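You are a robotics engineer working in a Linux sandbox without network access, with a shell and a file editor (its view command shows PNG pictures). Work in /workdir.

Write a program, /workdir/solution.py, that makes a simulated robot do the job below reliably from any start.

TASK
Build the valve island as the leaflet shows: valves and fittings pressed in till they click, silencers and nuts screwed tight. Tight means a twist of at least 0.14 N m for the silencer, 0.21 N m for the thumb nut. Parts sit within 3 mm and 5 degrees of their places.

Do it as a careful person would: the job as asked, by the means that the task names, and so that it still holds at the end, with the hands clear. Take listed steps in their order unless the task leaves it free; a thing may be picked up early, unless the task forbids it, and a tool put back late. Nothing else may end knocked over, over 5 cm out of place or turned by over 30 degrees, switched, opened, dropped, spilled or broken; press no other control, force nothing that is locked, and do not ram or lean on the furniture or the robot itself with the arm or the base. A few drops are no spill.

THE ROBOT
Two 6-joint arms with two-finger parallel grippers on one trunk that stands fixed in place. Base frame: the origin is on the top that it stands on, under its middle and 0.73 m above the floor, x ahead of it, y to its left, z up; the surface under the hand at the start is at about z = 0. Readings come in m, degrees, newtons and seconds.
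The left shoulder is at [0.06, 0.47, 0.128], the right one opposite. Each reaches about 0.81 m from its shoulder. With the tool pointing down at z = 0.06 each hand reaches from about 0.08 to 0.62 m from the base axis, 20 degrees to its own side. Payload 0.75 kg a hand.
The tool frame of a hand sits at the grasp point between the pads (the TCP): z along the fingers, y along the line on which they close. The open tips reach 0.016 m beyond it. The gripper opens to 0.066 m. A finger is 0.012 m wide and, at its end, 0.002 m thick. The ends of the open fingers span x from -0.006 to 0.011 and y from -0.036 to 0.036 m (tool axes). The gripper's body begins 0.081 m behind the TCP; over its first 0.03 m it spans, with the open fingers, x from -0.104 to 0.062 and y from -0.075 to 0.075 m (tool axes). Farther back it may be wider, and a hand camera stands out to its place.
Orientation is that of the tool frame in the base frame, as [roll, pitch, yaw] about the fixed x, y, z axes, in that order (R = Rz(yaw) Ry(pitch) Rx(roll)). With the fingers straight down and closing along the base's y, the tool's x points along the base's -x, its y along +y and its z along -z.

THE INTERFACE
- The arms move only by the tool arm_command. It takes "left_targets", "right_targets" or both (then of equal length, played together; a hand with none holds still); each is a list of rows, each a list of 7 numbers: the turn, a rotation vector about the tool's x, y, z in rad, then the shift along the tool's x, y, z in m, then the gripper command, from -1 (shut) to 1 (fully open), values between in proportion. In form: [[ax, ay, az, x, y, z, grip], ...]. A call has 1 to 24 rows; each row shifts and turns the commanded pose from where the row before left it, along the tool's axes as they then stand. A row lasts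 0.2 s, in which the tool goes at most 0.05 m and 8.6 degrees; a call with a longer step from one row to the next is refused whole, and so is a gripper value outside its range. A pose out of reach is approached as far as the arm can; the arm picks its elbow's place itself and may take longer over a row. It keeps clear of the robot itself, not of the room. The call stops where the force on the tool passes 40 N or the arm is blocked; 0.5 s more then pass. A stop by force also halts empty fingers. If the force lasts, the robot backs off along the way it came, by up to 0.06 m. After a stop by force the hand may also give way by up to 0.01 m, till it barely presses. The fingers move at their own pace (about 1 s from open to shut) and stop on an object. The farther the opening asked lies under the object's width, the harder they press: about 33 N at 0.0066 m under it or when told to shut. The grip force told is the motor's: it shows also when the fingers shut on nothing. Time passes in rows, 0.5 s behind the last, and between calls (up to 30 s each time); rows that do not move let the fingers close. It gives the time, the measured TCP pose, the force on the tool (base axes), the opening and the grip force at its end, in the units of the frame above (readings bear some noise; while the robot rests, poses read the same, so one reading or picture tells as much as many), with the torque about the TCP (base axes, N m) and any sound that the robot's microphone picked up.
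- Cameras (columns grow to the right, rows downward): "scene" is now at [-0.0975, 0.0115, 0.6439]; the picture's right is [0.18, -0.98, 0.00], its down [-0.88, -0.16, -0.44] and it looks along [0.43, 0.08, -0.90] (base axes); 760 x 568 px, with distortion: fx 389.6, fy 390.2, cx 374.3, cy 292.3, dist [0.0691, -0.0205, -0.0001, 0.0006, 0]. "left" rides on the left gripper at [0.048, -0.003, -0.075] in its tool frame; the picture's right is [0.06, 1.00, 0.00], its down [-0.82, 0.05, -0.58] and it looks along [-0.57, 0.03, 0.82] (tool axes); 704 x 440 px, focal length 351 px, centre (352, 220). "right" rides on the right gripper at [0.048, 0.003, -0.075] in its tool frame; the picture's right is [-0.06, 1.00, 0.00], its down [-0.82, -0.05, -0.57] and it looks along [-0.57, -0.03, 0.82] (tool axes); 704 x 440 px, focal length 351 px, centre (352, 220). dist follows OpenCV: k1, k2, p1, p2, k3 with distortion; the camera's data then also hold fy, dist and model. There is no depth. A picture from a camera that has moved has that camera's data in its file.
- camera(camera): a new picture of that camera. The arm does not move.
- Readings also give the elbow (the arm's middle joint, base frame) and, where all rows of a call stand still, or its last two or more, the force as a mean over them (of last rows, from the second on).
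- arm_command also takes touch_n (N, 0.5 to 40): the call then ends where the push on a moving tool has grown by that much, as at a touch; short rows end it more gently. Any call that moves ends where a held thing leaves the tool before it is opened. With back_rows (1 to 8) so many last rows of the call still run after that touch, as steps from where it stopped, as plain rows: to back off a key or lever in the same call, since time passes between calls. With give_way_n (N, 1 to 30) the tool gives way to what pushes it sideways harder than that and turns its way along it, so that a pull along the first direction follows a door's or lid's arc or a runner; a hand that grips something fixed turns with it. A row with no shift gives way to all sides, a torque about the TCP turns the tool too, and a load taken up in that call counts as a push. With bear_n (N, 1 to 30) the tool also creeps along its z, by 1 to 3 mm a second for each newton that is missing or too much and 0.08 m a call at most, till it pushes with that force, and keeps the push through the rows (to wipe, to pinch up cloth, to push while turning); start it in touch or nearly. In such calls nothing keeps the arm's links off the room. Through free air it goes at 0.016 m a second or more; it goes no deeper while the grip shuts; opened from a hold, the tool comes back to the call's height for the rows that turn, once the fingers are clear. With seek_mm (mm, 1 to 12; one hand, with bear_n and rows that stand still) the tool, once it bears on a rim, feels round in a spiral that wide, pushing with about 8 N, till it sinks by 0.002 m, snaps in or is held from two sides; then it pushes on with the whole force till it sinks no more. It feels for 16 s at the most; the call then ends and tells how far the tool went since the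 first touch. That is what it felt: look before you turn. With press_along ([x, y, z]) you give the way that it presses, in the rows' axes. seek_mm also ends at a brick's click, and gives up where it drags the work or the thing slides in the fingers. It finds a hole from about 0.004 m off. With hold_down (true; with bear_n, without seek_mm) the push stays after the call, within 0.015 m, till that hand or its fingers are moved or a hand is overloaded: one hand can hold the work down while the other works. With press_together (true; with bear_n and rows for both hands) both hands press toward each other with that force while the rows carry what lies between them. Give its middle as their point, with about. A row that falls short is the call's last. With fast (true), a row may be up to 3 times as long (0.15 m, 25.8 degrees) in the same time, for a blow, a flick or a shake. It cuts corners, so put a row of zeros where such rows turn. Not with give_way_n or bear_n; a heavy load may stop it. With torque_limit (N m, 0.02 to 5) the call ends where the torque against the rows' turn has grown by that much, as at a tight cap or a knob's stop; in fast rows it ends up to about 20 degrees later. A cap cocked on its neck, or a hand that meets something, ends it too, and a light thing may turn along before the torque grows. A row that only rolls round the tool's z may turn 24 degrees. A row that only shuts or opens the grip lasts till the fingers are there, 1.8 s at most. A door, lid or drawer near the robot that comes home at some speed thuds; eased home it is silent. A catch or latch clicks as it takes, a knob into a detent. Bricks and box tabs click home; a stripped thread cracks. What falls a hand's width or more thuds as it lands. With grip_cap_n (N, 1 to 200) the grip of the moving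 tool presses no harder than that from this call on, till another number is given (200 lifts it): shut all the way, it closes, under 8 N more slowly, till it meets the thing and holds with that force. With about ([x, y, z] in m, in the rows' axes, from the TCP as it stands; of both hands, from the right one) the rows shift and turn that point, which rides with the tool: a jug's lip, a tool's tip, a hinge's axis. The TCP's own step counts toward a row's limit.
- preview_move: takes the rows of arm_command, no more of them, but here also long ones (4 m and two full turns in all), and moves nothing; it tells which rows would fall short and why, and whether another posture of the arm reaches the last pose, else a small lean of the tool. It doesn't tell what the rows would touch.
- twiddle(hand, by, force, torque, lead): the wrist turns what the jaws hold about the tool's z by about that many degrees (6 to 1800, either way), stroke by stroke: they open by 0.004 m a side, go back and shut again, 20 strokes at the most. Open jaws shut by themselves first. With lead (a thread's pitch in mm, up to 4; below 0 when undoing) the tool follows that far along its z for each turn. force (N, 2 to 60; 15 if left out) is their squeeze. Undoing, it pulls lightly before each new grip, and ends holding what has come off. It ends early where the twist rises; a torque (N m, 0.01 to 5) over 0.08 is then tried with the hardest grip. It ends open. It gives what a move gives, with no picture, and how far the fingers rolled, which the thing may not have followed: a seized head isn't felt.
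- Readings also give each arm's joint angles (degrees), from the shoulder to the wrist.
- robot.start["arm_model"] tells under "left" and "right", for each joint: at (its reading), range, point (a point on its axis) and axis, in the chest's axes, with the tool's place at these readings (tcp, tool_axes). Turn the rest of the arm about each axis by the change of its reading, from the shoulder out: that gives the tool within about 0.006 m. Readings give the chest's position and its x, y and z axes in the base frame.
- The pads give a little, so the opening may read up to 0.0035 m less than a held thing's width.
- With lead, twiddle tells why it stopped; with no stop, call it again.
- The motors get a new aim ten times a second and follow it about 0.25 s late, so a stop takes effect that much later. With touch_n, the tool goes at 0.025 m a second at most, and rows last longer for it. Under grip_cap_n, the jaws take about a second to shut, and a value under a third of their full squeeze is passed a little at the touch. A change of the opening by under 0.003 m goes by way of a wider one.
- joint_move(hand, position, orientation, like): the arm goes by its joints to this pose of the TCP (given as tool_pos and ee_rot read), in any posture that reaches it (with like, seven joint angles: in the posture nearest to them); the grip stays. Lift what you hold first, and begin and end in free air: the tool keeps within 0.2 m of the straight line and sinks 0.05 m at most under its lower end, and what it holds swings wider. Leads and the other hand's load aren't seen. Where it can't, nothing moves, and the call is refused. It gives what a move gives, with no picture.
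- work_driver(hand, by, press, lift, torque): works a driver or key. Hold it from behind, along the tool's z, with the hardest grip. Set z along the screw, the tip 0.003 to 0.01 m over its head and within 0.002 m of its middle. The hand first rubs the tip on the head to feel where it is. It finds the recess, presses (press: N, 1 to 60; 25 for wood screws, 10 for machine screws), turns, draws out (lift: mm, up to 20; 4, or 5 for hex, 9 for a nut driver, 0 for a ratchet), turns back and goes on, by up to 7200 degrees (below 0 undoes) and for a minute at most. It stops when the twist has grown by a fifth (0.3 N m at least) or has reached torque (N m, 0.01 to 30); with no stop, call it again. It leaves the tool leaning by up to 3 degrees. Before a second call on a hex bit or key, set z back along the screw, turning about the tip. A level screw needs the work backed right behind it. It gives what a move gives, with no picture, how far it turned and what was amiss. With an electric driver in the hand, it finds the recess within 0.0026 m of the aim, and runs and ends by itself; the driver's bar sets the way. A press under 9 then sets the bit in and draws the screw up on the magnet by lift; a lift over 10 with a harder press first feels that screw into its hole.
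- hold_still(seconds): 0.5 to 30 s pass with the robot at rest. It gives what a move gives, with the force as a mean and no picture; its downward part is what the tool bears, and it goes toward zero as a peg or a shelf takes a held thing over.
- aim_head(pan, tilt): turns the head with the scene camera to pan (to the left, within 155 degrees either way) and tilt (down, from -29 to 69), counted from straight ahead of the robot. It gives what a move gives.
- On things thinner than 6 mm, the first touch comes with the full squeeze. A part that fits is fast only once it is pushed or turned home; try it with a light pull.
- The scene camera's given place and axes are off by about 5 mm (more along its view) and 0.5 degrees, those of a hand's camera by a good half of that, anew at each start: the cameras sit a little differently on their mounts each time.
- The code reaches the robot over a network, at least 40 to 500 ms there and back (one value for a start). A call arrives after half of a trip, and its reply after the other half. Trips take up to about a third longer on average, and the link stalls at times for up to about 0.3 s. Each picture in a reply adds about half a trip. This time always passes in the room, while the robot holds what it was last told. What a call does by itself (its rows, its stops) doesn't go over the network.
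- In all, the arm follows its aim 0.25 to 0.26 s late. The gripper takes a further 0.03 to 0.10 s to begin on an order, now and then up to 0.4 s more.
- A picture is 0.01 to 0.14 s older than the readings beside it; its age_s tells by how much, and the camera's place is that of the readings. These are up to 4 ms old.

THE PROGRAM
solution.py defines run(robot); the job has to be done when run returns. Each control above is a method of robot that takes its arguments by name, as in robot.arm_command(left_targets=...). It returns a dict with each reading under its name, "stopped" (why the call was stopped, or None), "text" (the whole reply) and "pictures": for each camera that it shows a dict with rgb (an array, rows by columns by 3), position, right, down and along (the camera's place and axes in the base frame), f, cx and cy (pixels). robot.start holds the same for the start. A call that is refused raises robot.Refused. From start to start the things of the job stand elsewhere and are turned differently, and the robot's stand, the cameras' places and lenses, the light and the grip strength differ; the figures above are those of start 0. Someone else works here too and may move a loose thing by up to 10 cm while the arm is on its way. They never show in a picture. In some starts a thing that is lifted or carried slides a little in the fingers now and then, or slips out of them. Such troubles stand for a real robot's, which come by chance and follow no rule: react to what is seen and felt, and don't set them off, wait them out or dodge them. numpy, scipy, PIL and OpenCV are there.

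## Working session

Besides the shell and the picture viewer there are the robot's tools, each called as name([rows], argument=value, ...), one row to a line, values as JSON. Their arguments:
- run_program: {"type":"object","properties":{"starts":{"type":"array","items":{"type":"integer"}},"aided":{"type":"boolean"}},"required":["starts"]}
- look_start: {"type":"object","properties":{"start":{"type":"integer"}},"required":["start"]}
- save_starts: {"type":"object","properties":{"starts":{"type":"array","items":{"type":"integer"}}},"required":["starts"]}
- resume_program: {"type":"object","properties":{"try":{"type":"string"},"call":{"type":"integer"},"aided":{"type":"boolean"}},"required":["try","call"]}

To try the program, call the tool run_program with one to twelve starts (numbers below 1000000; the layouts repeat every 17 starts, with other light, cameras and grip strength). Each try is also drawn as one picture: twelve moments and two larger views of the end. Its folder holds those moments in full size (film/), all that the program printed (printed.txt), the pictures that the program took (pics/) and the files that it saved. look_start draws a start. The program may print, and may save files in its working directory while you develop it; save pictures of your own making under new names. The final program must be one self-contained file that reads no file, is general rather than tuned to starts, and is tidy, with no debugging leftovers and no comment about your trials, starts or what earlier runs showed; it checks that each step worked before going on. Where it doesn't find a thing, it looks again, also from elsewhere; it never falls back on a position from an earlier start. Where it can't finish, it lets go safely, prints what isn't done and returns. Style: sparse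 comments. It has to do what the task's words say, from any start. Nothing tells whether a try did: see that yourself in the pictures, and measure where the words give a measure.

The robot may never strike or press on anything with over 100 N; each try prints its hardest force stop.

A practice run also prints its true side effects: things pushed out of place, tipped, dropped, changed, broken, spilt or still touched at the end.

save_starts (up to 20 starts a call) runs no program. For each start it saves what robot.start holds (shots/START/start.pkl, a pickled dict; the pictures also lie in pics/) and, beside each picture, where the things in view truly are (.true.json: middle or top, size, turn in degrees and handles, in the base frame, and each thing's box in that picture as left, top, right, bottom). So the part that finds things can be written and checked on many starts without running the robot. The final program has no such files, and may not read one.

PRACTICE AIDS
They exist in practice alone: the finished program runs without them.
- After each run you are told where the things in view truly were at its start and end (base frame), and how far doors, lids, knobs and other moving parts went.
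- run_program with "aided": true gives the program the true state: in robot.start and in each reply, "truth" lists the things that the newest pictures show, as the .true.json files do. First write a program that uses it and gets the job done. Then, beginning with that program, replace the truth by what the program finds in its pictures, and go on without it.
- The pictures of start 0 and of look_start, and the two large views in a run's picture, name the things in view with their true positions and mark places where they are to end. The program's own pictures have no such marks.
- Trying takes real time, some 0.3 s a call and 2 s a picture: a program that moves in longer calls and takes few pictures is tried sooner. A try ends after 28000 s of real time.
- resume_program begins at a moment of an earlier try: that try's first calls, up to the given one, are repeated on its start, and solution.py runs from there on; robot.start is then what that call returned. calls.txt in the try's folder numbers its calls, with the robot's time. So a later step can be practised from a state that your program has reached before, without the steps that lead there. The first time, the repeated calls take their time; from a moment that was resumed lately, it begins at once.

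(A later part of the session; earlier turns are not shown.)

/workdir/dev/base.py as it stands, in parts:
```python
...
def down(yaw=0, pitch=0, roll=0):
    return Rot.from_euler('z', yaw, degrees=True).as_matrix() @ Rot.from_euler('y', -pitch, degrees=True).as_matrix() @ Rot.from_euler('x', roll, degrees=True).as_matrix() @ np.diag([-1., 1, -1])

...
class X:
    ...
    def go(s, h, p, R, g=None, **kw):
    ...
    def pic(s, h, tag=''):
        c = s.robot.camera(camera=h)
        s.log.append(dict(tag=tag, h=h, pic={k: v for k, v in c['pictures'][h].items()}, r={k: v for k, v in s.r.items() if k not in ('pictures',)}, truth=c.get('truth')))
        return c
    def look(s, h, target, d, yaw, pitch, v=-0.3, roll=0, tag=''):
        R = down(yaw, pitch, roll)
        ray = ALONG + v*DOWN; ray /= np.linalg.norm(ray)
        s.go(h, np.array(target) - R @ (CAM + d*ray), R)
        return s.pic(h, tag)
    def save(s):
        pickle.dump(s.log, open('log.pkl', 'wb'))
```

View /workdir/v/a.png

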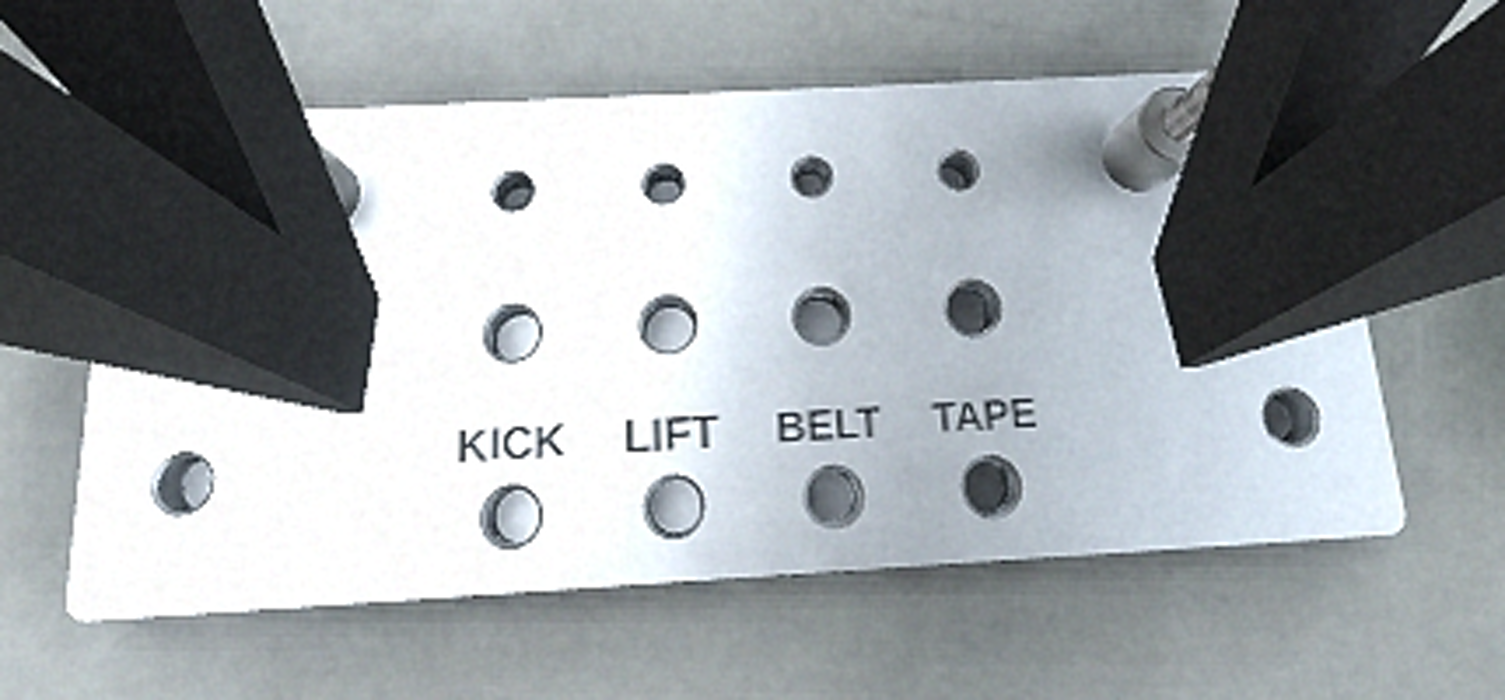

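View /workdir/v/b.png

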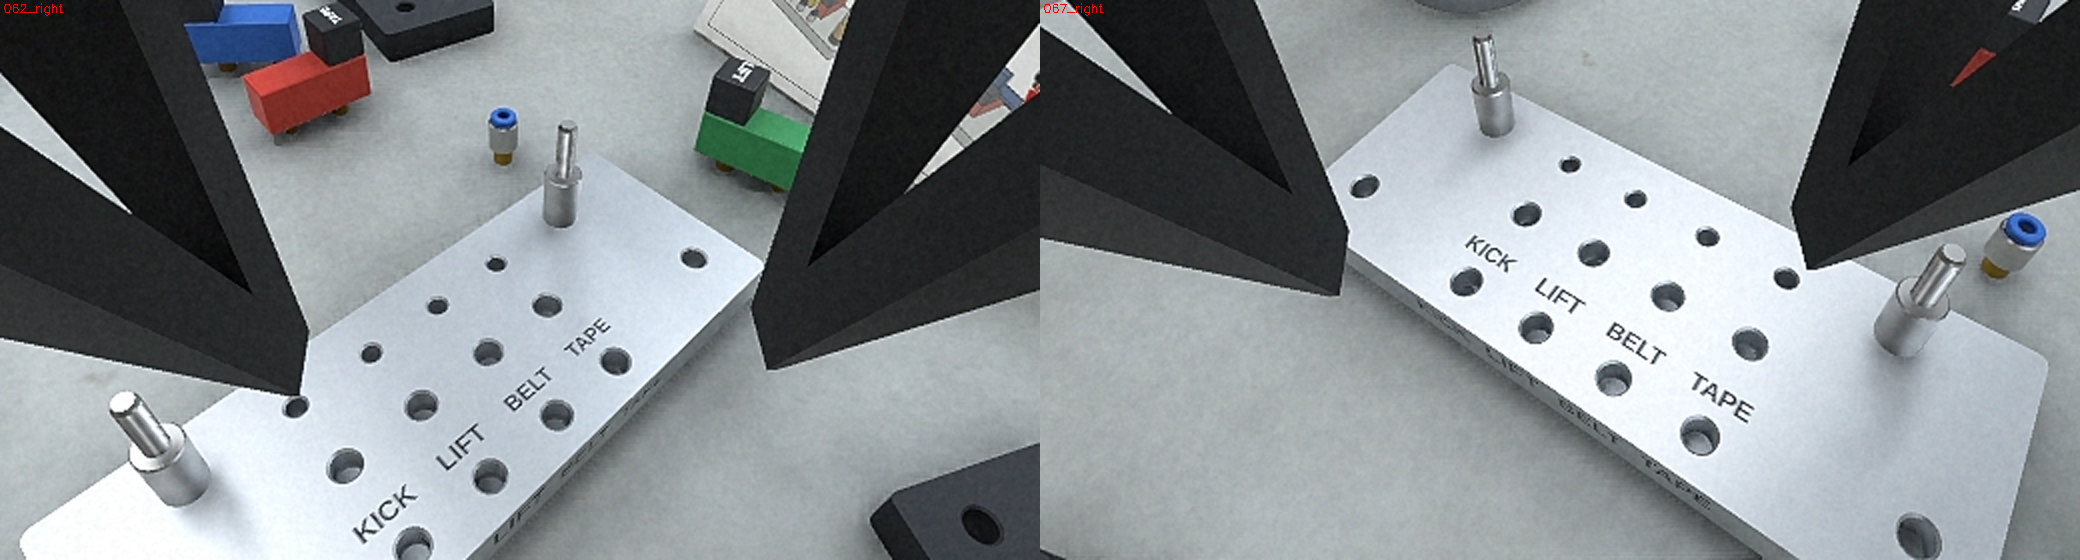

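```bash
cd /workdir; cp dev/base.py solution.py; cat >> solution.py <<'EOF'
import builtins
def run(robot):
    x = X(robot)
    out = open('out.txt', 'w')
    builtins_print = print
    globals()['print'] = lambda *a: builtins_print(*a, file=out)
    t0 = time.time()
    x.go('left', [0.35, 0.42, 0.25], down(0, 0))
    M = np.array([0.336, 0.006, 0.02])
    for h, sg in (('right', -1), ('left', 1)):
        x.go(h, [0.33, 0.42*sg, 0.2], down(0, 0))
        if h == 'right':
            p = np.array([0.33, -0.1, 0.13]); x.go(h, p, down(0, 0))
            for ax in range(3):
                print('axis', ax)
                for s in [1]*5+[-1]*8:
                    p = p.copy(); p[ax] += s*0.0012
                    x.go(h, p, down(0, 0))
        x.go(h, [0.15, 0.2*sg, 0.14], down(-sg*100, -10))
        for g in (1, 0.5, 0, -0.35, -0.6, -1):
            x.go(h, [0.15, 0.2*sg, 0.14], down(-sg*100, -10), g)
            x.r = robot.hold_still(seconds=1)
            x.pic(h, 'finger')
        x.go(h, [0.25, 0.1*sg, 0.18], down(0, 0), 1)
        for yaw, pitch, roll, d in ((0, 0, 0, 0.22), (0, 0, 0, 0.3), (0, 0, 0, 0.22), (0, 25, 0, 0.24), (0, -15, 0, 0.24), (0, 0, 20, 0.26), (0, 0, -20, 0.26), (45, 0, 0, 0.22), (45, 30, 0, 0.3), (90, 0, 0, 0.22), (90, 25, 10, 0.3), (135, 0, 0, 0.22), (160, 0, 0, 0.24), (90, 0, 0, 0.22), (0, 0, 0, 0.22), (-45, 0, 0, 0.22), (-90, 0, 0, 0.22)):
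            x.look(h, M, d, -sg*yaw, pitch, v=-0.3, roll=roll, tag='man')
        x.go(h, [0.33, 0.42*sg, 0.25], down(0, 0))
    x.save()
    builtins_print(time.time()-t0)
    out.close()
EOF
```

```text
(no output)
```

run_program(starts=[9,26,43], aided=true)

```text
start 9: the program ran to its end; ended at 156 s after 153 calls; force stops 0; side effects: none; picture: runs/005_start9/film.png
truly, at the start (base frame, m): manifold middle [0.336, 0.006, 0.038], turned -90.0 degrees; clamp rail middle [0.3, 0.269, 0.015], turned -96.0 degrees; kick valve middle [0.441, 0.05, 0.03], turned 161.0 degrees; lift valve middle [0.498, 0.272, 0.03], turned 72.0 degrees; belt valve middle [0.311, 0.479, 0.03], turned 72.0 degrees; tape valve middle [0.219, 0.179, 0.03], turned -46.0 degrees; tube fitting middle [0.207, 0.042, 0.016], turned -7.0 degrees; tube fitting middle [0.095, -0.07, 0.016], turned 113.0 degrees; tube fitting middle [0.445, -0.09, 0.016], turned 83.0 degrees; tube fitting middle [0.272, -0.19, 0.016], turned -31.0 degrees; silencer middle [0.322, -0.36, 0.026], turned -151.0 degrees; silencer middle [0.427, -0.171, 0.026], turned 145.0 degrees; thumb nut middle [0.154, 0.009, 0.014], turned 133.0 degrees; thumb nut middle [0.098, -0.003, 0.014], turned 159.0 degrees; valve rack middle [0.39, 0.28, 0.01], turned -90.0 degrees; fittings rack middle [0.39, -0.29, 0.01], turned -90.0 degrees
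truly, at the end (base frame, m): manifold middle [0.336, 0.006, 0.038], turned -90.0 degrees; clamp rail middle [0.3, 0.269, 0.015], turned -96.0 degrees; kick valve middle [0.441, 0.05, 0.03], turned 161.0 degrees; lift valve middle [0.498, 0.272, 0.03], turned 72.0 degrees; belt valve middle [0.297, 0.52, 0.012], turned -14.0 degrees; tape valve middle [0.219, 0.179, 0.03], turned -46.0 degrees; tube fitting middle [0.207, 0.042, 0.016], turned -7.0 degrees; tube fitting middle [0.095, -0.07, 0.016], turned 113.0 degrees; tube fitting middle [0.445, -0.09, 0.016], turned 83.0 degrees; tube fitting middle [0.272, -0.19, 0.016], turned -31.0 degrees; silencer middle [0.322, -0.36, 0.026], turned -151.0 degrees; silencer middle [0.427, -0.171, 0.026], turned 145.0 degrees; thumb nut middle [0.154, 0.009, 0.014], turned 133.0 degrees; thumb nut middle [0.098, -0.003, 0.014], turned 159.0 degrees; valve rack middle [0.39, 0.28, 0.01], turned -90.0 degrees; fittings rack middle [0.39, -0.29, 0.01], turned -90.0 degrees
122.47383332252502

start 26: the program ran to its end; ended at 163 s after 153 calls; force stops 0; side effects: none; picture: runs/005_start26/film.png
truly, at the start (base frame, m): manifold middle [0.336, 0.006, 0.038], turned -90.0 degrees; clamp rail middle [0.3, 0.269, 0.015], turned -96.0 degrees; kick valve middle [0.441, 0.05, 0.03], turned 161.0 degrees; lift valve middle [0.498, 0.272, 0.03], turned 72.0 degrees; belt valve middle [0.311, 0.479, 0.03], turned 72.0 degrees; tape valve middle [0.219, 0.179, 0.03], turned -46.0 degrees; tube fitting middle [0.207, 0.042, 0.016], turned -7.0 degrees; tube fitting middle [0.095, -0.07, 0.016], turned 113.0 degrees; tube fitting middle [0.445, -0.09, 0.016], turned 83.0 degrees; tube fitting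 middle [0.272, -0.19, 0.016], turned -31.0 degrees; silencer middle [0.322, -0.36, 0.026], turned -151.0 degrees; silencer middle [0.427, -0.171, 0.026], turned 145.0 degrees; thumb nut middle [0.154, 0.009, 0.014], turned 133.0 degrees; thumb nut middle [0.098, -0.003, 0.014], turned 159.0 degrees; valve rack middle [0.39, 0.28, 0.01], turned -90.0 degrees; fittings rack middle [0.39, -0.29, 0.01], turned -90.0 degrees
truly, at the end (base frame, m): manifold middle [0.336, 0.006, 0.038], turned -90.0 degrees; clamp rail middle [0.3, 0.269, 0.015], turned -96.0 degrees; kick valve middle [0.441, 0.05, 0.03], turned 161.0 degrees; lift valve middle [0.498, 0.272, 0.03], turned 72.0 degrees; belt valve middle [0.291, 0.53, 0.018], turned -146.0 degrees; tape valve middle [0.219, 0.179, 0.03], turned -46.0 degrees; tube fitting middle [0.207, 0.042, 0.016], turned -7.0 degrees; tube fitting middle [0.095, -0.07, 0.016], turned 113.0 degrees; tube fitting middle [0.445, -0.09, 0.016], turned 83.0 degrees; tube fitting middle [0.272, -0.19, 0.016], turned -31.0 degrees; silencer middle [0.322, -0.36, 0.026], turned -151.0 degrees; silencer middle [0.427, -0.171, 0.026], turned 145.0 degrees; thumb nut middle [0.154, 0.009, 0.014], turned 133.0 degrees; thumb nut middle [0.098, -0.003, 0.014], turned 159.0 degrees; valve rack middle [0.39, 0.28, 0.01], turned -90.0 degrees; fittings rack middle [0.39, -0.29, 0.01], turned -90.0 degrees
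123.10778570175171

start 43: the program ran to its end; ended at 188 s after 153 calls; force stops 0; side effects: none; picture: runs/005_start43/film.png
truly, at the start (base frame, m): manifold middle [0.336, 0.006, 0.038], turned -90.0 degrees; clamp rail middle [0.3, 0.269, 0.015], turned -96.0 degrees; kick valve middle [0.441, 0.05, 0.03], turned 161.0 degrees; lift valve middle [0.498, 0.272, 0.03], turned 72.0 degrees; belt valve middle [0.311, 0.479, 0.03], turned 72.0 degrees; tape valve middle [0.219, 0.179, 0.03], turned -46.0 degrees; tube fitting middle [0.207, 0.042, 0.016], turned -7.0 degrees; tube fitting middle [0.095, -0.07, 0.016], turned 113.0 degrees; tube fitting middle [0.445, -0.09, 0.016], turned 83.0 degrees; tube fitting middle [0.272, -0.19, 0.016], turned -31.0 degrees; silencer middle [0.322, -0.36, 0.026], turned -151.0 degrees; silencer middle [0.427, -0.171, 0.026], turned 145.0 degrees; thumb nut middle [0.154, 0.009, 0.014], turned 133.0 degrees; thumb nut middle [0.098, -0.003, 0.014], turned 159.0 degrees; fittings rack middle [0.39, -0.29, 0.01], turned -90.0 degrees; valve rack middle [0.39, 0.28, 0.01], turned -90.0 degrees
truly, at the end (base frame, m): manifold middle [0.336, 0.006, 0.038], turned -90.0 degrees; clamp rail middle [0.3, 0.269, 0.015], turned -96.0 degrees; kick valve middle [0.441, 0.05, 0.03], turned 161.0 degrees; lift valve middle [0.498, 0.272, 0.03], turned 72.0 degrees; belt valve middle [0.287, 0.524, 0.011], turned -10.0 degrees; tape valve middle [0.219, 0.179, 0.03], turned -46.0 degrees; tube fitting middle [0.207, 0.042, 0.016], turned -7.0 degrees; tube fitting middle [0.095, -0.07, 0.016], turned 113.0 degrees; tube fitting middle [0.445, -0.09, 0.016], turned 83.0 degrees; tube fitting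 middle [0.272, -0.19, 0.016], turned -31.0 degrees; silencer middle [0.322, -0.36, 0.026], turned -151.0 degrees; silencer middle [0.427, -0.171, 0.026], turned 145.0 degrees; thumb nut middle [0.154, 0.009, 0.014], turned 133.0 degrees; thumb nut middle [0.098, -0.003, 0.014], turned 159.0 degrees; valve rack middle [0.39, 0.28, 0.01], turned -90.0 degrees; fittings rack middle [0.39, -0.29, 0.01], turned -90.0 degrees
136.6802875995636
```

```bash
cd /workdir; ls runs; cat runs/005*/out.txt | head -75
```

```text
002_start11
003_start11
004_start11
005_start26
005_start43
005_start9
left err [ 2.1 -1.5 -2.8] [-0.6  0.3  0.4] None 2.6
right err [ 0.5  1.4 -1.9] [ 0.6  0.3 -0.1] None 5.6
right err [-0.7 -3.1  1.4] [0.  0.  0.1] None 8.4
axis 0
right err [-1.2 -2.2  0.6] [-0.1 -0.   0. ] None 9.2
right err [-1.7 -1.2  1.5] [0. 0. 0.] None 10.0
right err [-2.8 -1.   1.6] [0. 0. 0.] None 10.8
right err [-3.4 -0.3  1. ] [0. 0. 0.] None 11.6
right err [-3.9  0.4  1.7] [0. 0. 0.] None 12.4
right err [-2.5  0.5  1.7] [ 0.  -0.1  0. ] None 13.2
right err [-1.3  0.5  1.6] [ 0.  -0.1  0. ] None 14.0
right err [0.1 0.7 1.6] [ 0.1 -0.1  0. ] None 14.8
right err [1.1 0.5 0.8] [ 0.  -0.1  0. ] None 15.6
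right err [2.1 0.3 0.4] [0. 0. 0.] None 16.4
right err [ 3.   0.  -0.2] [-0.1 -0.   0. ] None 17.2
right err [ 3.2  0.  -1.6] [-0.1  0.  -0.1] None 18.0
right err [ 3.2 -0.6 -3.2] [-0.3  0.2 -0.1] None 18.8
axis 1
right err [ 2.3 -1.8 -3.6] [-0.4  0.2 -0.1] None 19.7
right err [ 1.3 -2.5 -3.1] [-0.4  0.2 -0.1] None 20.5
right err [ 1.  -3.7 -3. ] [-0.5  0.3 -0.1] None 21.3
right err [ 0.8 -3.1 -0.6] [-0.3  0.1 -0.1] None 22.1
right err [ 1.2 -3.3  0.5] [-0.1  0.  -0.1] None 22.9
right err [ 1.2 -2.   0.5] [-0.1  0.  -0.1] None 23.7
right err [ 1.1 -0.7  0.5] [-0.1  0.  -0.1] None 24.5
right err [1.3 0.8 0.4] [-0.  -0.1 -0.1] None 25.3
right err [ 0.7  1.2 -1.4] [-0.2  0.  -0.1] None 26.1
right err [-0.   1.7 -2.7] [-0.3  0.2 -0.1] None 26.9
right err [-0.6  1.6 -4.6] [-0.5  0.3 -0.1] None 27.7
right err [-0.9  2.4 -5.1] [-0.6  0.3 -0.1] None 28.5
right err [-1.7  2.6 -5.3] [-0.6  0.4  0. ] None 29.3
axis 2
right err [-1.8  2.4 -6.5] [-0.7  0.4  0. ] None 30.1
right err [-1.8  2.1 -7. ] [-0.8  0.5  0. ] None 30.9
right err [-1.8  2.  -8.1] [-0.8  0.4  0. ] None 31.7
right err [-2.3  1.1 -8. ] [-0.8  0.5  0. ] None 32.5
right err [-2.7  0.5 -9. ] [-1.   0.6  0. ] None 33.3
right err [-2.6  0.5 -7.6] [-0.9  0.6  0. ] None 34.1
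right err [-2.1  1.3 -6.1] [-0.8  0.4  0. ] None 34.9
right err [-1.6  1.8 -4.8] [-0.6  0.3  0. ] None 35.7
right err [-1.3  1.8 -3.7] [-0.5  0.2  0. ] None 36.5
right err [-1.3  2.  -2.8] [-0.4  0.2  0. ] None 37.3
right err [-1.2  2.  -1.8] [-0.4  0.2  0. ] None 38.1
right err [-1.1  2.2 -2.1] [-0.3  0.1  0. ] None 38.9
right err [-0.9  2.5 -1.3] [-0.2  0.  -0. ] None 39.7
right err [ 1.9  0.7 -1.1] [-0.  -0.5 -0.6] None 43.5
right err [ 1.9  0.6 -1.1] [-0.  -0.5 -0.5] None 44.2
right err [ 1.7  0.4 -1.2] [-0.  -0.4 -0.2] None 47.0
right err [ 1.4  0.4 -1.2] [-0.  -0.4 -0.1] None 49.7
right err [ 1.3  0.2 -1.2] [-0.1 -0.4 -0.1] None 52.4
right err [ 1.2  0.  -1.1] [-0.1 -0.4 -0. ] None 55.2
right err [ 1.  -0.1 -1. ] [-0.1 -0.4 -0. ] None 57.9
right err [-2.8 -1.6  0.3] [ 0.  -0.3  0.8] None 63.2
right err [-4.3 -0.6  0.8] [-0.1 -0.2  0.2] None 64.8
right err [  5.4  -0.6 -12.9] [-0.4 -0.1  0.2] None 66.2
right err [-0.5  0.  -6.2] [ 0.  -0.3  0.1] None 67.6
right err [  1.5   0.5 -16.9] [-0.6  0.3  0.4] None 69.1
right err [-18.8  -1.4 -16.9] [-0.8 -8.2 -0.2] None 70.9
right err [-16.5  -2.5 -28.8] [-1.  -7.4 -0.2] None 72.7
right err [-15.6 -38.7 -21.8] [12.4 -8.2  0.6] None 74.7
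right err [-14.3 -28.6 -39.9] [11.7 -7.8  0.9] None 77.2
right err [ -9.8 -33.6 -66.2] [12.5 -7.9  0.1] None 78.9
right err [-17.4 -31.5 -33. ] [12.7 -7.9  0.9] None 81.3
right err [-14.1 -34.5 -55.9] [12.3 -7.7  1. ] None 82.9
right err [-14.9 -33.2 -28.8] [12.7 -7.7  1. ] None 85.2
right err [-20.  -35.4 -26.9] [12.5 -7.9  0.9] None 86.8
right err [-10.2 -31.8 -39.5] [11.8 -7.7  1.2] None 89.7
right err [-12.  -34.4 -30. ] [12.5 -8.3  1. ] None 93.0
right err [-12.8 -34.6 -26.2] [12.3 -8.3  1.3] None 95.2
right err [-18. -32. -23.] [12.3 -8.1  1.8] None 97.3
right err [ -13.4  -38.2 -124.2] [13.4 -8.3  0.7] None 101.3
left err [ 2.2  0.  -1.3] [-0.7  0.4  0.2] None 102.3
left err [0.6 4.1 0.3] [ 0.  -0.4  0.5] None 105.9
left err [0.9 3.8 0.3] [ 0.  -0.5  0.5] None 106.7
left err [0.8 3.4 0.5] [ 0.  -0.5  0.4] None 109.4
```

```bash
cd /workdir; tail -8 runs/005_start9/out.txt; cat > dev/vision.py <<'EOF'
import cv2
import numpy as np
from scipy.spatial.transform import Rotation as Rot

MM = 0.001


def rigid(R=None, p=(0, 0, 0)):
    T = np.eye(4)
    if R is not None:
        T[:3, :3] = R
    T[:3, 3] = p
    return T


def turn(axis, degrees):
    return Rot.from_euler(axis, degrees, degrees=True).as_matrix()


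def inv(T):
    return rigid(T[:3, :3].T, -T[:3, :3].T @ T[:3, 3])


def apply(T, pts):
    return np.asarray(pts, float) @ T[:3, :3].T + T[:3, 3]


def rotvec(R):
    return Rot.from_matrix(R).as_rotvec()


def twist(x):
    return rigid(Rot.from_rotvec(x[:3]).as_matrix(), x[3:])


def untwist(T):
    return np.r_[rotvec(T[:3, :3]), T[:3, 3]]


def unit(v):
    return v / np.maximum(np.linalg.norm(v, axis=-1, keepdims=True), 1e-12)


class View:
    def __init__(self, pic):
        self.rgb = np.ascontiguousarray(pic['rgb'])
        self.h, self.w = self.rgb.shape[:2]
        self.f = np.array([pic['f'], pic.get('fy', pic['f'])])
        self.c = np.array([pic['cx'], pic['cy']]) - 0.5
        if pic.get('dist') is not None:
            K = np.array([[self.f[0], 0, self.c[0]], [0, self.f[1], self.c[1]], [0, 0, 1]])
            self.rgb = cv2.undistort(self.rgb, K, np.array(pic['dist'], float))
        axes = np.column_stack([pic['right'], pic['down'], pic['along']])
        self.read = rigid(Rot.from_matrix(axes).as_matrix(), pic['position'])
        self.img = cv2.GaussianBlur(self.rgb.astype(np.float32), (0, 0), 0.7)

    def project(self, pts):
        return pts[..., :2] / np.maximum(pts[..., 2:], 1e-3) * self.f + self.c

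    def ray(self, uv):
        xy = (np.asarray(uv, float) - self.c) / self.f
        return np.concatenate([xy, np.ones_like(xy[..., :1])], -1)

    def sample(self, uv, img=None):
        uv = uv.astype(np.float32)
        return cv2.remap(self.img if img is None else img, uv[..., 0], uv[..., 1], cv2.INTER_LINEAR, borderMode=cv2.BORDER_REPLICATE)
EOF
cat > dev/m2.py <<'EOF'
import sys; sys.path.insert(0,'dev')
from vision import *
import pickle
from scipy.optimize import least_squares
L = pickle.load(open('runs/004_start11/log.pkl','rb'))
v = View(L[20]['pic'])
# hand-picked on the 3.5x crop of the rotated picture
def px(a): 
    a=np.array(a,float); q=(a+0.5)/3.5-0.5+[130,190]; return np.array([703,439])-q
holes=px([(513,191),(663,184),(811,177),(958,170),(513,333),(668,324),(821,316),(973,308),(511,516),(674,506),(834,496),(993,486),(183,484),(1291,417)])
edges={'f':px([(100,621),(700,580),(1380,535)]),'b':px([(320,107),(700,91),(1190,72)]),'l':px([(91,370),(68,595)]),'r':px([(1368,322),(1403,510)])}
def res(x):
    T=twist(x[:6]); p,y1,y2,y3,cx,cy=x[6:]
    def plane(uv):
        Ti=inv(T); o=Ti[:3,3]; d=v.ray(uv)@Ti[:3,:3].T
        return (o-d*(o[2]/d[:,2:]))[:,:2]
    P=np.array([((i-1.5)*p,y) for y in (y1,y2,y3) for i in range(4)]+[(-cx,cy),(cx,cy)])
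    return 1000*np.r_[(plane(holes)-P).ravel(),plane(edges['f'])[:,1]+.05,plane(edges['b'])[:,1]-.05,plane(edges['l'])[:,0]+.132,plane(edges['r'])[:,0]-.132]
T0=inv(v.read)@rigid(turn('z',12),[.226,-.098,.02])
s=least_squares(res,np.r_[untwist(T0),.032,.03,0,-.036,.11,-.025])
print(s.x[6:]*1000,np.round(s.fun,2)); print(np.round(untwist(inv(twist(s.x[:6]))@T0),4))
EOF
python3 dev/m2.py
python3 - <<'EOF'
import pickle,cv2,numpy as np
L=pickle.load(open('/workdir/runs/005_start9/log.pkl','rb'))
F=[l for l in L if l['tag']=='finger']
print([l['r'][l['h']+'_finger_gap'] for l in F])
ims=[np.clip((F[i]['pic']['rgb'][...,::-1]/255.)**0.55*255,0,255).astype(np.uint8) for i in (0,2,3,5)]
cv2.imwrite('/workdir/v/a.png',np.vstack([np.hstack(ims[:2]),np.hstack(ims[2:])]))
EOF
```

```text
left err [ 18.6  47.9 -73.9] [-19.1   8.4   1.4] None 137.8
left err [ 21.2  50.3 -40.1] [-19.7   8.3   2.3] None 140.2
left err [ 20.5  52.9 -41.8] [-19.3   8.3   1.5] None 141.7
left err [ 24.   44.8 -47.9] [-18.8   8.6   1.3] None 144.5
left err [ 24.4  49.2 -41.9] [-18.6   8.6   1.4] None 147.8
left err [ 24.6  49.2 -27.7] [-19.4   7.9   1.4] None 149.9
left err [ 20.4  47.5 -27.3] [-19.2   7.9   0.7] None 152.1
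left err [  14.8   50.  -174.9] [-20.3   7.7   1.8] None 155.8
[ 3.19720755e+01  2.97538272e+01 -5.98570688e-02 -3.59042815e+01
  1.11987839e+02 -2.60214456e+01] [ 0.09  0.01 -0.09 -0.01 -0.25 -0.01 -0.16  0.01  0.15 -0.06 -0.01  0.07
 -0.13  0.02  0.   -0.02 -0.16  0.03 -0.02 -0.01  0.01 -0.01  0.33 -0.
 -0.01 -0.04 -0.01  0.04 -0.23 -0.    0.    0.28  0.21 -0.26  0.21  0.01
  0.16 -0.11]
[-0.047  -0.0241 -0.0021  0.008  -0.0058 -0.0011]
[0.0661, 0.05, 0.0329, 0.0211, 0.013, 0.0, 0.0661, 0.05, 0.0329, 0.0211, 0.013, 0.0]
```

View /workdir/v/a.png

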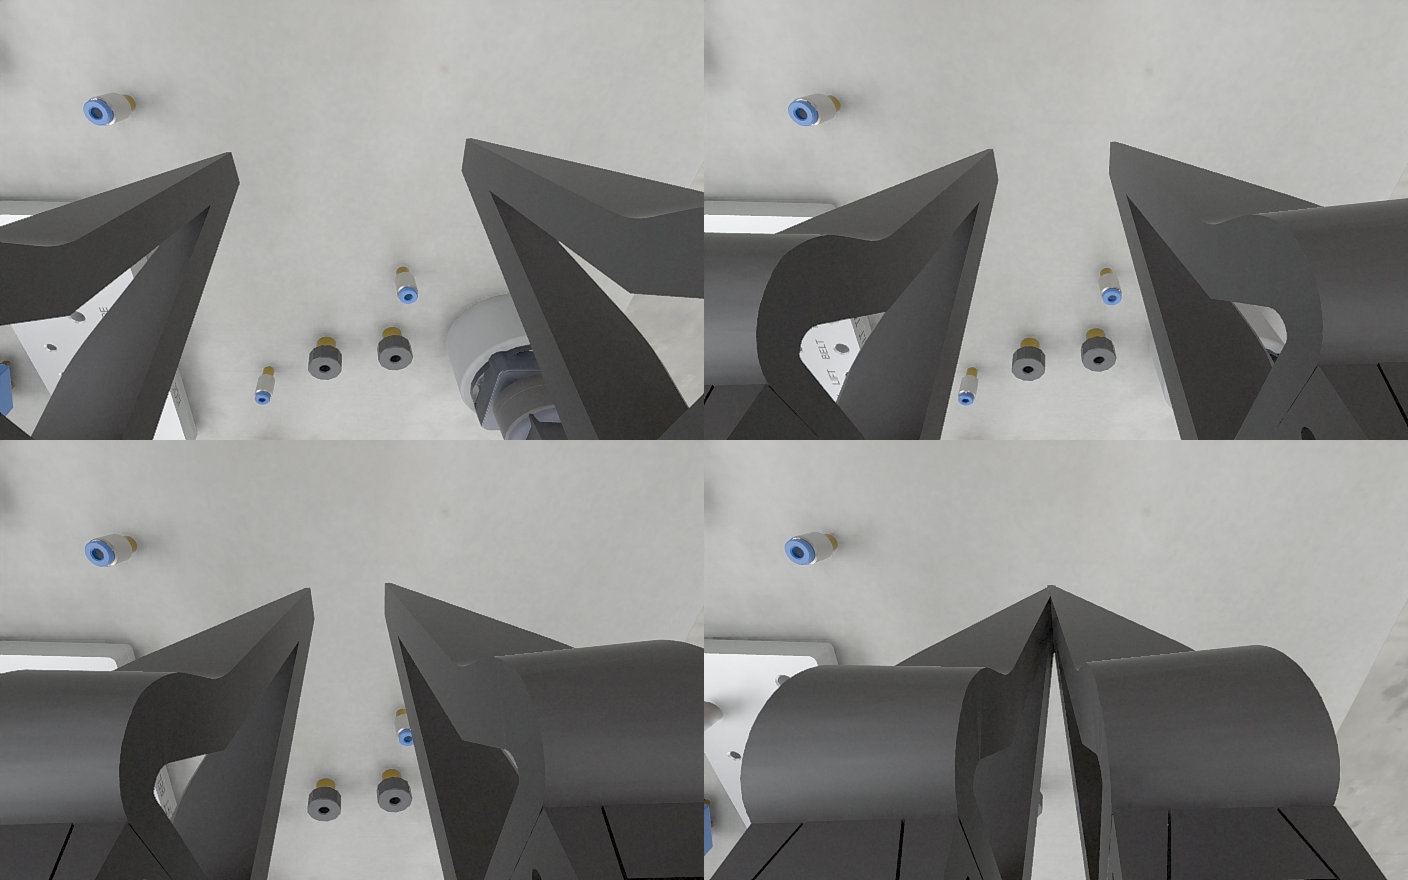

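```bash
cd /workdir; sed -i 's/^from scipy.spatial.transform import Rotation as Rot/from scipy.spatial import ConvexHull\nfrom scipy.spatial.transform import Rotation as Rot/' dev/vision.py; cat >> dev/vision.py <<'EOF'


def block(x0, x1, y0, y1, z0, z1):
    return np.array([(x, y, z) for x in (x0, x1) for y in (y0, y1) for z in (z0, z1)]) * MM


def lathe(profile, x=0, y=0, sides=36):
    a = np.arange(sides) * 2 * np.pi / sides
    return np.vstack([np.c_[x + r * np.cos(a), y + r * np.sin(a), np.full(sides, z)] for r, z in profile]) * MM


class Shape:
    """Convex solids (colour, vertices) and holes (x, y, z, radius) that open upward."""

    def __init__(self, solids, holes=(), step=1.2 * MM):
        self.colours = [c for c, _ in solids] + ['hole']
        self.corners = [v for _, v in solids]
        self.points = np.vstack(self.corners)
        self.planes = []
        rows = []
        for k, verts in enumerate(self.corners):
            hull = ConvexHull(verts)
            self.planes.append(np.unique(hull.equations.round(7), axis=0))
            for i, tri in enumerate(hull.simplices):
                for m, j in enumerate(hull.neighbors[i]):
                    n1, n2 = hull.equations[i, :3], hull.equations[j, :3]
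                    if j < i or n1 @ n2 > 0.9999:
                        continue
                    a, b = verts[np.delete(tri, m)]
                    length = np.linalg.norm(b - a)
                    n = max(1, round(length / step))
                    for s in (np.arange(n) + 0.5) / n:
                        rows.append(np.r_[a + s * (b - a), (b - a) / length, n1, n2, k, min(1, length / step)])
        for x, y, z, r in holes:
            for a in np.arange(20) * np.pi / 10:
                p = np.array([x + r * np.cos(a), y + r * np.sin(a), z]) * MM
                rows.append(np.r_[p, -np.sin(a), np.cos(a), 0, 0, 0, 1, -np.cos(a), -np.sin(a), 0, len(solids), 1])
        rows = np.array(rows)
        self.p, self.t, self.n1, self.n2 = (rows[:, i:i + 3] for i in (0, 3, 6, 9))
        self.solid, self.weight = rows[:, 12].astype(int), rows[:, 13]
        self.crease = (self.n1 * self.n2).sum(1) < 0.6

    def hides(self, eye, pts, margin=-0.15 * MM):
        hidden = np.zeros(len(pts), bool)
        for planes in self.planes:
            a = planes[:, :3] @ eye + planes[:, 3] - margin
            b = pts @ planes[:, :3].T + planes[:, 3] - margin
            s = a / np.where(np.abs(a - b) < 1e-12, 1e-12, a - b)
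            enter = np.where((a > 0) & (b <= 0), s, 0).max(1)
            leave = np.where((a <= 0) & (b > 0), s, 1).min(1)
            hidden |= (enter < leave) & ~((a > 0) & (b > 0)).any(1)
        return hidden

    def edges(self, T):
        eye = inv(T)[:3, 3]
        ray = unit(eye - self.p)
        f1, f2 = (ray * self.n1).sum(1) > 0, (ray * self.n2).sum(1) > 0
        hole = self.solid == len(self.corners)
        idx = np.flatnonzero(np.where(hole, f1, (f1 != f2) | (f1 & self.crease)))
        idx = idx[~self.hides(eye, self.p[idx])]
        return idx, (f1 != f2)[idx] | hole[idx]

    def draw(self, view, T, canvas, values=None, origin=(0, 0)):
        clouds = [apply(T, v) for v in self.corners]
        for k in np.argsort([-np.linalg.norm(c.mean(0)) for c in clouds]):
            if clouds[k][:, 2].min() > 0.005:
                uv = np.clip(view.project(clouds[k]) - origin, -4000, 4000)
                poly = cv2.convexHull(np.round(uv * 8).astype(np.int32))
                cv2.fillConvexPoly(canvas, poly, 1 if values is None else int(values[k]), shift=3)
        return canvas


def outline(view, shape, T, blocked=None):
    idx, rim = shape.edges(T)
    cam = apply(T, shape.p[idx])
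    uv = view.project(cam)
    along = view.project(apply(T, shape.p[idx] + 1e-4 * shape.t[idx])) - uv
    size = np.linalg.norm(along, axis=1) / 1e-4 * cam[:, 2] / view.f[0]
    normal = unit(along[:, ::-1] * [1, -1])
    hole = shape.solid[idx] == len(shape.corners)
    outward = np.where(hole[:, None], -shape.n2[idx], shape.n1[idx] + shape.n2[idx])
    side = view.project(apply(T, shape.p[idx] + 1e-4 * outward)) - uv
    normal *= np.where((side * normal).sum(1) < 0, -1, 1)[:, None]
    ok = (cam[:, 2] > 0.02) & (uv > 3).all(1) & (uv < [view.w - 4, view.h - 4]).all(1)
    if blocked is not None:
        ij = np.clip(np.round(uv).astype(int), 0, [view.w - 1, view.h - 1])
        ok &= blocked[ij[:, 1], ij[:, 0]] == 0
    weight = shape.weight[idx] * np.minimum(size, 1) * np.where(rim, 1, 0.5)
    return idx[ok], uv[ok], normal[ok], weight[ok], rim[ok]


def candidates(view, shape, idx, uv, normal, rim, reach, blocked):
    s = np.arange(-reach - 3, reach + 3.01, 0.5)
    pts = uv[:, None] + s[None, :, None] * normal[:, None]
    tangent = normal[:, None, ::-1] * [1, -1]
    prof = sum(view.sample(pts + k * tangent) for k in (-1, 0, 1)) / 3
    diff = prof[:, 2:] - prof[:, :-2]
    g = np.linalg.norm(diff, axis=2) / np.sqrt(3)
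    hole = shape.solid[idx] == len(shape.corners)
    g[hole] = np.maximum(diff[hole].mean(2), 0)
    mid, lo, hi = g[:, 1:-1], g[:, :-2], g[:, 2:]
    peak = (mid > lo) & (mid >= hi)
    offset = s[2:-2] + 0.25 * (lo - hi) / np.minimum(lo - 2 * mid + hi, -1e-6) * peak
    strength = peak * mid ** 2 / (mid ** 2 + 7.0 ** 2)
    if blocked is not None:
        strength *= view.sample(pts[:, 2:-2], blocked) == 0
    return offset, strength


def fit(view, shape, T, prior=None, blocked=None, reach=(8, 4, 2), centre=None):
    """Refines T (shape in camera). prior: (pose, 6x6 information in the shape's axes)."""
    T0, info = prior if prior else (T, np.diag([1.] * 3 + [100.] * 3))
    H = info
    for r in reach:
        idx, uv, normal, weight, rim = outline(view, shape, T, blocked)
        if len(idx) < 12:
            return T, 0.0, info
        offset, strength = candidates(view, shape, idx, uv, normal, rim, r, blocked)
        p = shape.p[idx]
        for sigma in np.geomspace(r / 2, max(r / 5, 0.5), 4):
            cam = apply(T, p)
            now = ((view.project(cam) - uv) * normal).sum(1)
            like = strength * np.exp(-0.5 * ((offset - now[:, None]) / sigma) ** 2)
            total = like.sum(1)
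            error = (like * offset).sum(1) / np.maximum(total, 1e-9) - now
            w = weight * total / (total + 0.15) / (sigma + 1) ** 2
            nf = normal * view.f / cam[:, 2:]
            d = np.c_[nf, -(nf * cam[:, :2]).sum(1) / cam[:, 2]] @ T[:3, :3]
            J = np.c_[np.cross(p, d), d]
            H = J.T @ (J * w[:, None]) + info
            T = T @ twist(np.linalg.solve(H, J.T @ (w * error) - info @ untwist(inv(T0) @ T)))
    near = strength * np.exp(-0.5 * ((offset - now[:, None]) / 0.9) ** 2)
    return T, float(near.max(1) @ weight / weight.sum()), H


def shifted(view, T, uv_from, uv_to, spin=0.0, scale=1.0):
    a, b = unit(view.ray(uv_from)), unit(view.ray(uv_to))
    R = Rot.from_rotvec(np.cross(a, b)).as_matrix() @ Rot.from_rotvec(a * np.radians(spin)).as_matrix()
    T = rigid(R) @ T
    T[:3, 3] += b * np.linalg.norm(T[:3, 3]) * (scale - 1)
    return T


def search(view, shape, T, radius, blocked=None, spins=(0,), scales=(1,), keep=3):
    """Slides the shape's outline over the picture; gives the poses where it meets most edges."""
    gx, gy = (cv2.Sobel(view.img, cv2.CV_32F, *d) / 8 for d in ((1, 0), (0, 1)))
    maps = []
    for a in np.arange(8) * np.pi / 8:
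        g2 = ((gx * np.float32(np.cos(a)) + gy * np.float32(np.sin(a))) ** 2).mean(2)
        across = ((gy * np.float32(np.cos(a)) - gx * np.float32(np.sin(a))) ** 2).mean(2)
        m = g2 / (g2 + 4 * across + 36)
        if blocked is not None:
            m[blocked > 0] = 0.2
        m = cv2.resize(cv2.GaussianBlur(m, (0, 0), 1.5), None, fx=0.5, fy=0.5, interpolation=cv2.INTER_AREA)
        maps.append(m)
    n = int(radius / 2)
    maps = np.pad(np.array(maps), ((0, 0), (n + 1, n + 1), (n + 1, n + 1)), constant_values=0.12)
    found = []
    idx, uv, *_ = outline(view, shape, T)
    if len(idx) < 12:
        return []
    mid = uv.mean(0)
    for spin in spins:
        for scale in scales:
            T1 = shifted(view, T, mid, mid, spin, scale)
            idx, uv, normal, weight, rim = outline(view, shape, T1)
            pick = slice(None, None, max(1, len(idx) // 400))
            bins = np.round(np.arctan2(normal[:, 1], normal[:, 0]) * 8 / np.pi).astype(int) % 8
            score = np.zeros((2 * n + 1, 2 * n + 1), np.float32)
            for (u, v), b, w in zip(np.round(uv[pick] / 2 - 0.25).astype(int) + 1, bins[pick], weight[pick]):
                score += w * maps[b, v:v + 2 * n + 1, u:u + 2 * n + 1]
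            score /= max(weight[pick].sum(), 1e-6)
            for v, u in np.argwhere((score == cv2.dilate(score, np.ones((7, 7)))) & (score > 0.8 * score.max())):
                found.append((score[v, u], mid + 2.0 * np.array([u - n, v - n]), spin, scale))
    found.sort(key=lambda f: -f[0])
    return [shifted(view, T, mid, *f[1:]) for f in found[:keep]]
EOF
cat > dev/show.py <<'EOF'
from vision import *
def overlay(view, items, scale=3, pad=25, blocked=None, box=None, gamma=1.0):
    im = np.clip((view.rgb[..., ::-1]/255.)**gamma*255,0,255).astype(np.uint8)
    uvs = [outline(view, s, T, blocked)[1] for s, T in items]
    allp = np.vstack(uvs)
    if box is None:
        x0, y0 = np.maximum(allp.min(0) - pad, 0).astype(int); x1, y1 = (allp.max(0) + pad).astype(int)
    else: x0, y0, x1, y1 = box
    big = cv2.resize(im[y0:y1, x0:x1], None, fx=scale, fy=scale, interpolation=cv2.INTER_CUBIC)
    for u, v in allp:
        cv2.circle(big, (int((u-x0+.5)*scale), int((v-y0+.5)*scale)), 1 if scale > 3 else 0, (255, 0, 255), -1)
    return big
def tile(ims, cols, out):
    h = max(i.shape[0] for i in ims); w = max(i.shape[1] for i in ims)
    ims = [cv2.copyMakeBorder(i, 0, h-i.shape[0], 0, w-i.shape[1], 0) for i in ims]
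    while len(ims) % cols: ims.append(np.zeros_like(ims[0]))
    cv2.imwrite(out, np.vstack([np.hstack(ims[k:k+cols]) for k in range(0, len(ims), cols)]))
def darkmask(view):
    g = view.img.max(2); m = (g < 0.42*np.percentile(g, 80)).astype(np.uint8)
    m = cv2.morphologyEx(m, cv2.MORPH_OPEN, np.ones((9, 9)))
    n, lab, st, _ = cv2.connectedComponentsWithStats(m)
    m = np.isin(lab, [i for i in range(1, n) if st[i, 4] > 8000]).astype(np.uint8)
    return cv2.dilate(m, np.ones((9, 9)))
EOF
cat > dev/m3.py <<'EOF'
import sys; sys.path.insert(0,'dev')
from show import *
import pickle,time
from scipy.optimize import minimize
L = pickle.load(open('runs/004_start11/log.pkl','rb'))
def man(q):
    H,r1,r2,r3,sx,sy,pr,ph,tr=q
    plate=np.vstack([lathe([(4,0),(4,H)],x,y,8) for x in(-128,128) for y in(-46,46)])
    sol=[('metal',plate)]
    for x in(-sx,sx): sol+=[('metal',lathe([(pr,H),(pr,ph)],x,sy)),('metal',lathe([(tr,ph),(tr,75),(tr-1,76)],x,sy))]
    holes=[(x,y,H,r) for x in(-48,-16,16,48) for y,r in((30,r1),(0,r2),(-36,r2))]+[(x,-26,H,r3) for x in(-112,112)]
    return Shape(sol,holes,2.5*MM)
q=[20,4.4,5.9,5.9,88,30,8,48,4]
S=man(q); ims=[]
for i in range(19,25):
    v=View(L[i]['pic']); b=darkmask(v)
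    T0=inv(v.read)@rigid(turn('z',12),[.226,-.098,0])
    t=time.time()
    r=max((fit(v,S,T,blocked=b) for T in search(v,S,T0,60,b,(-3,0,3),(.96,1,1.04))),key=lambda r:r[1])
    print(r[1],time.time()-t,np.round(1000*np.sqrt(np.diag(np.linalg.inv(r[2]))),2))
    if i in(21,22): ims.append(overlay(v,[(S,r[0])],3,blocked=b)[::-1,::-1])
tile(ims,1,'v/a.png')
EOF
python3 dev/m3.py
```

```text
0.7982913097067873 0.22978615760803223 [3.68 2.53 1.04 0.08 0.1  0.19]
0.9125741387035463 0.20876002311706543 [7.13 3.02 0.97 0.09 0.12 0.24]
0.8011344034790904 0.23193597793579102 [2.65 2.44 2.01 0.09 0.19 0.19]
0.7520970099398974 0.22132158279418945 [4.11 2.12 1.51 0.1  0.16 0.24]
0.8645176201353322 0.20855450630187988 [5.56 3.57 1.39 0.19 0.12 0.42]
0.8039010528329188 0.20559024810791016 [3.95 2.19 1.43 0.08 0.15 0.23]
```

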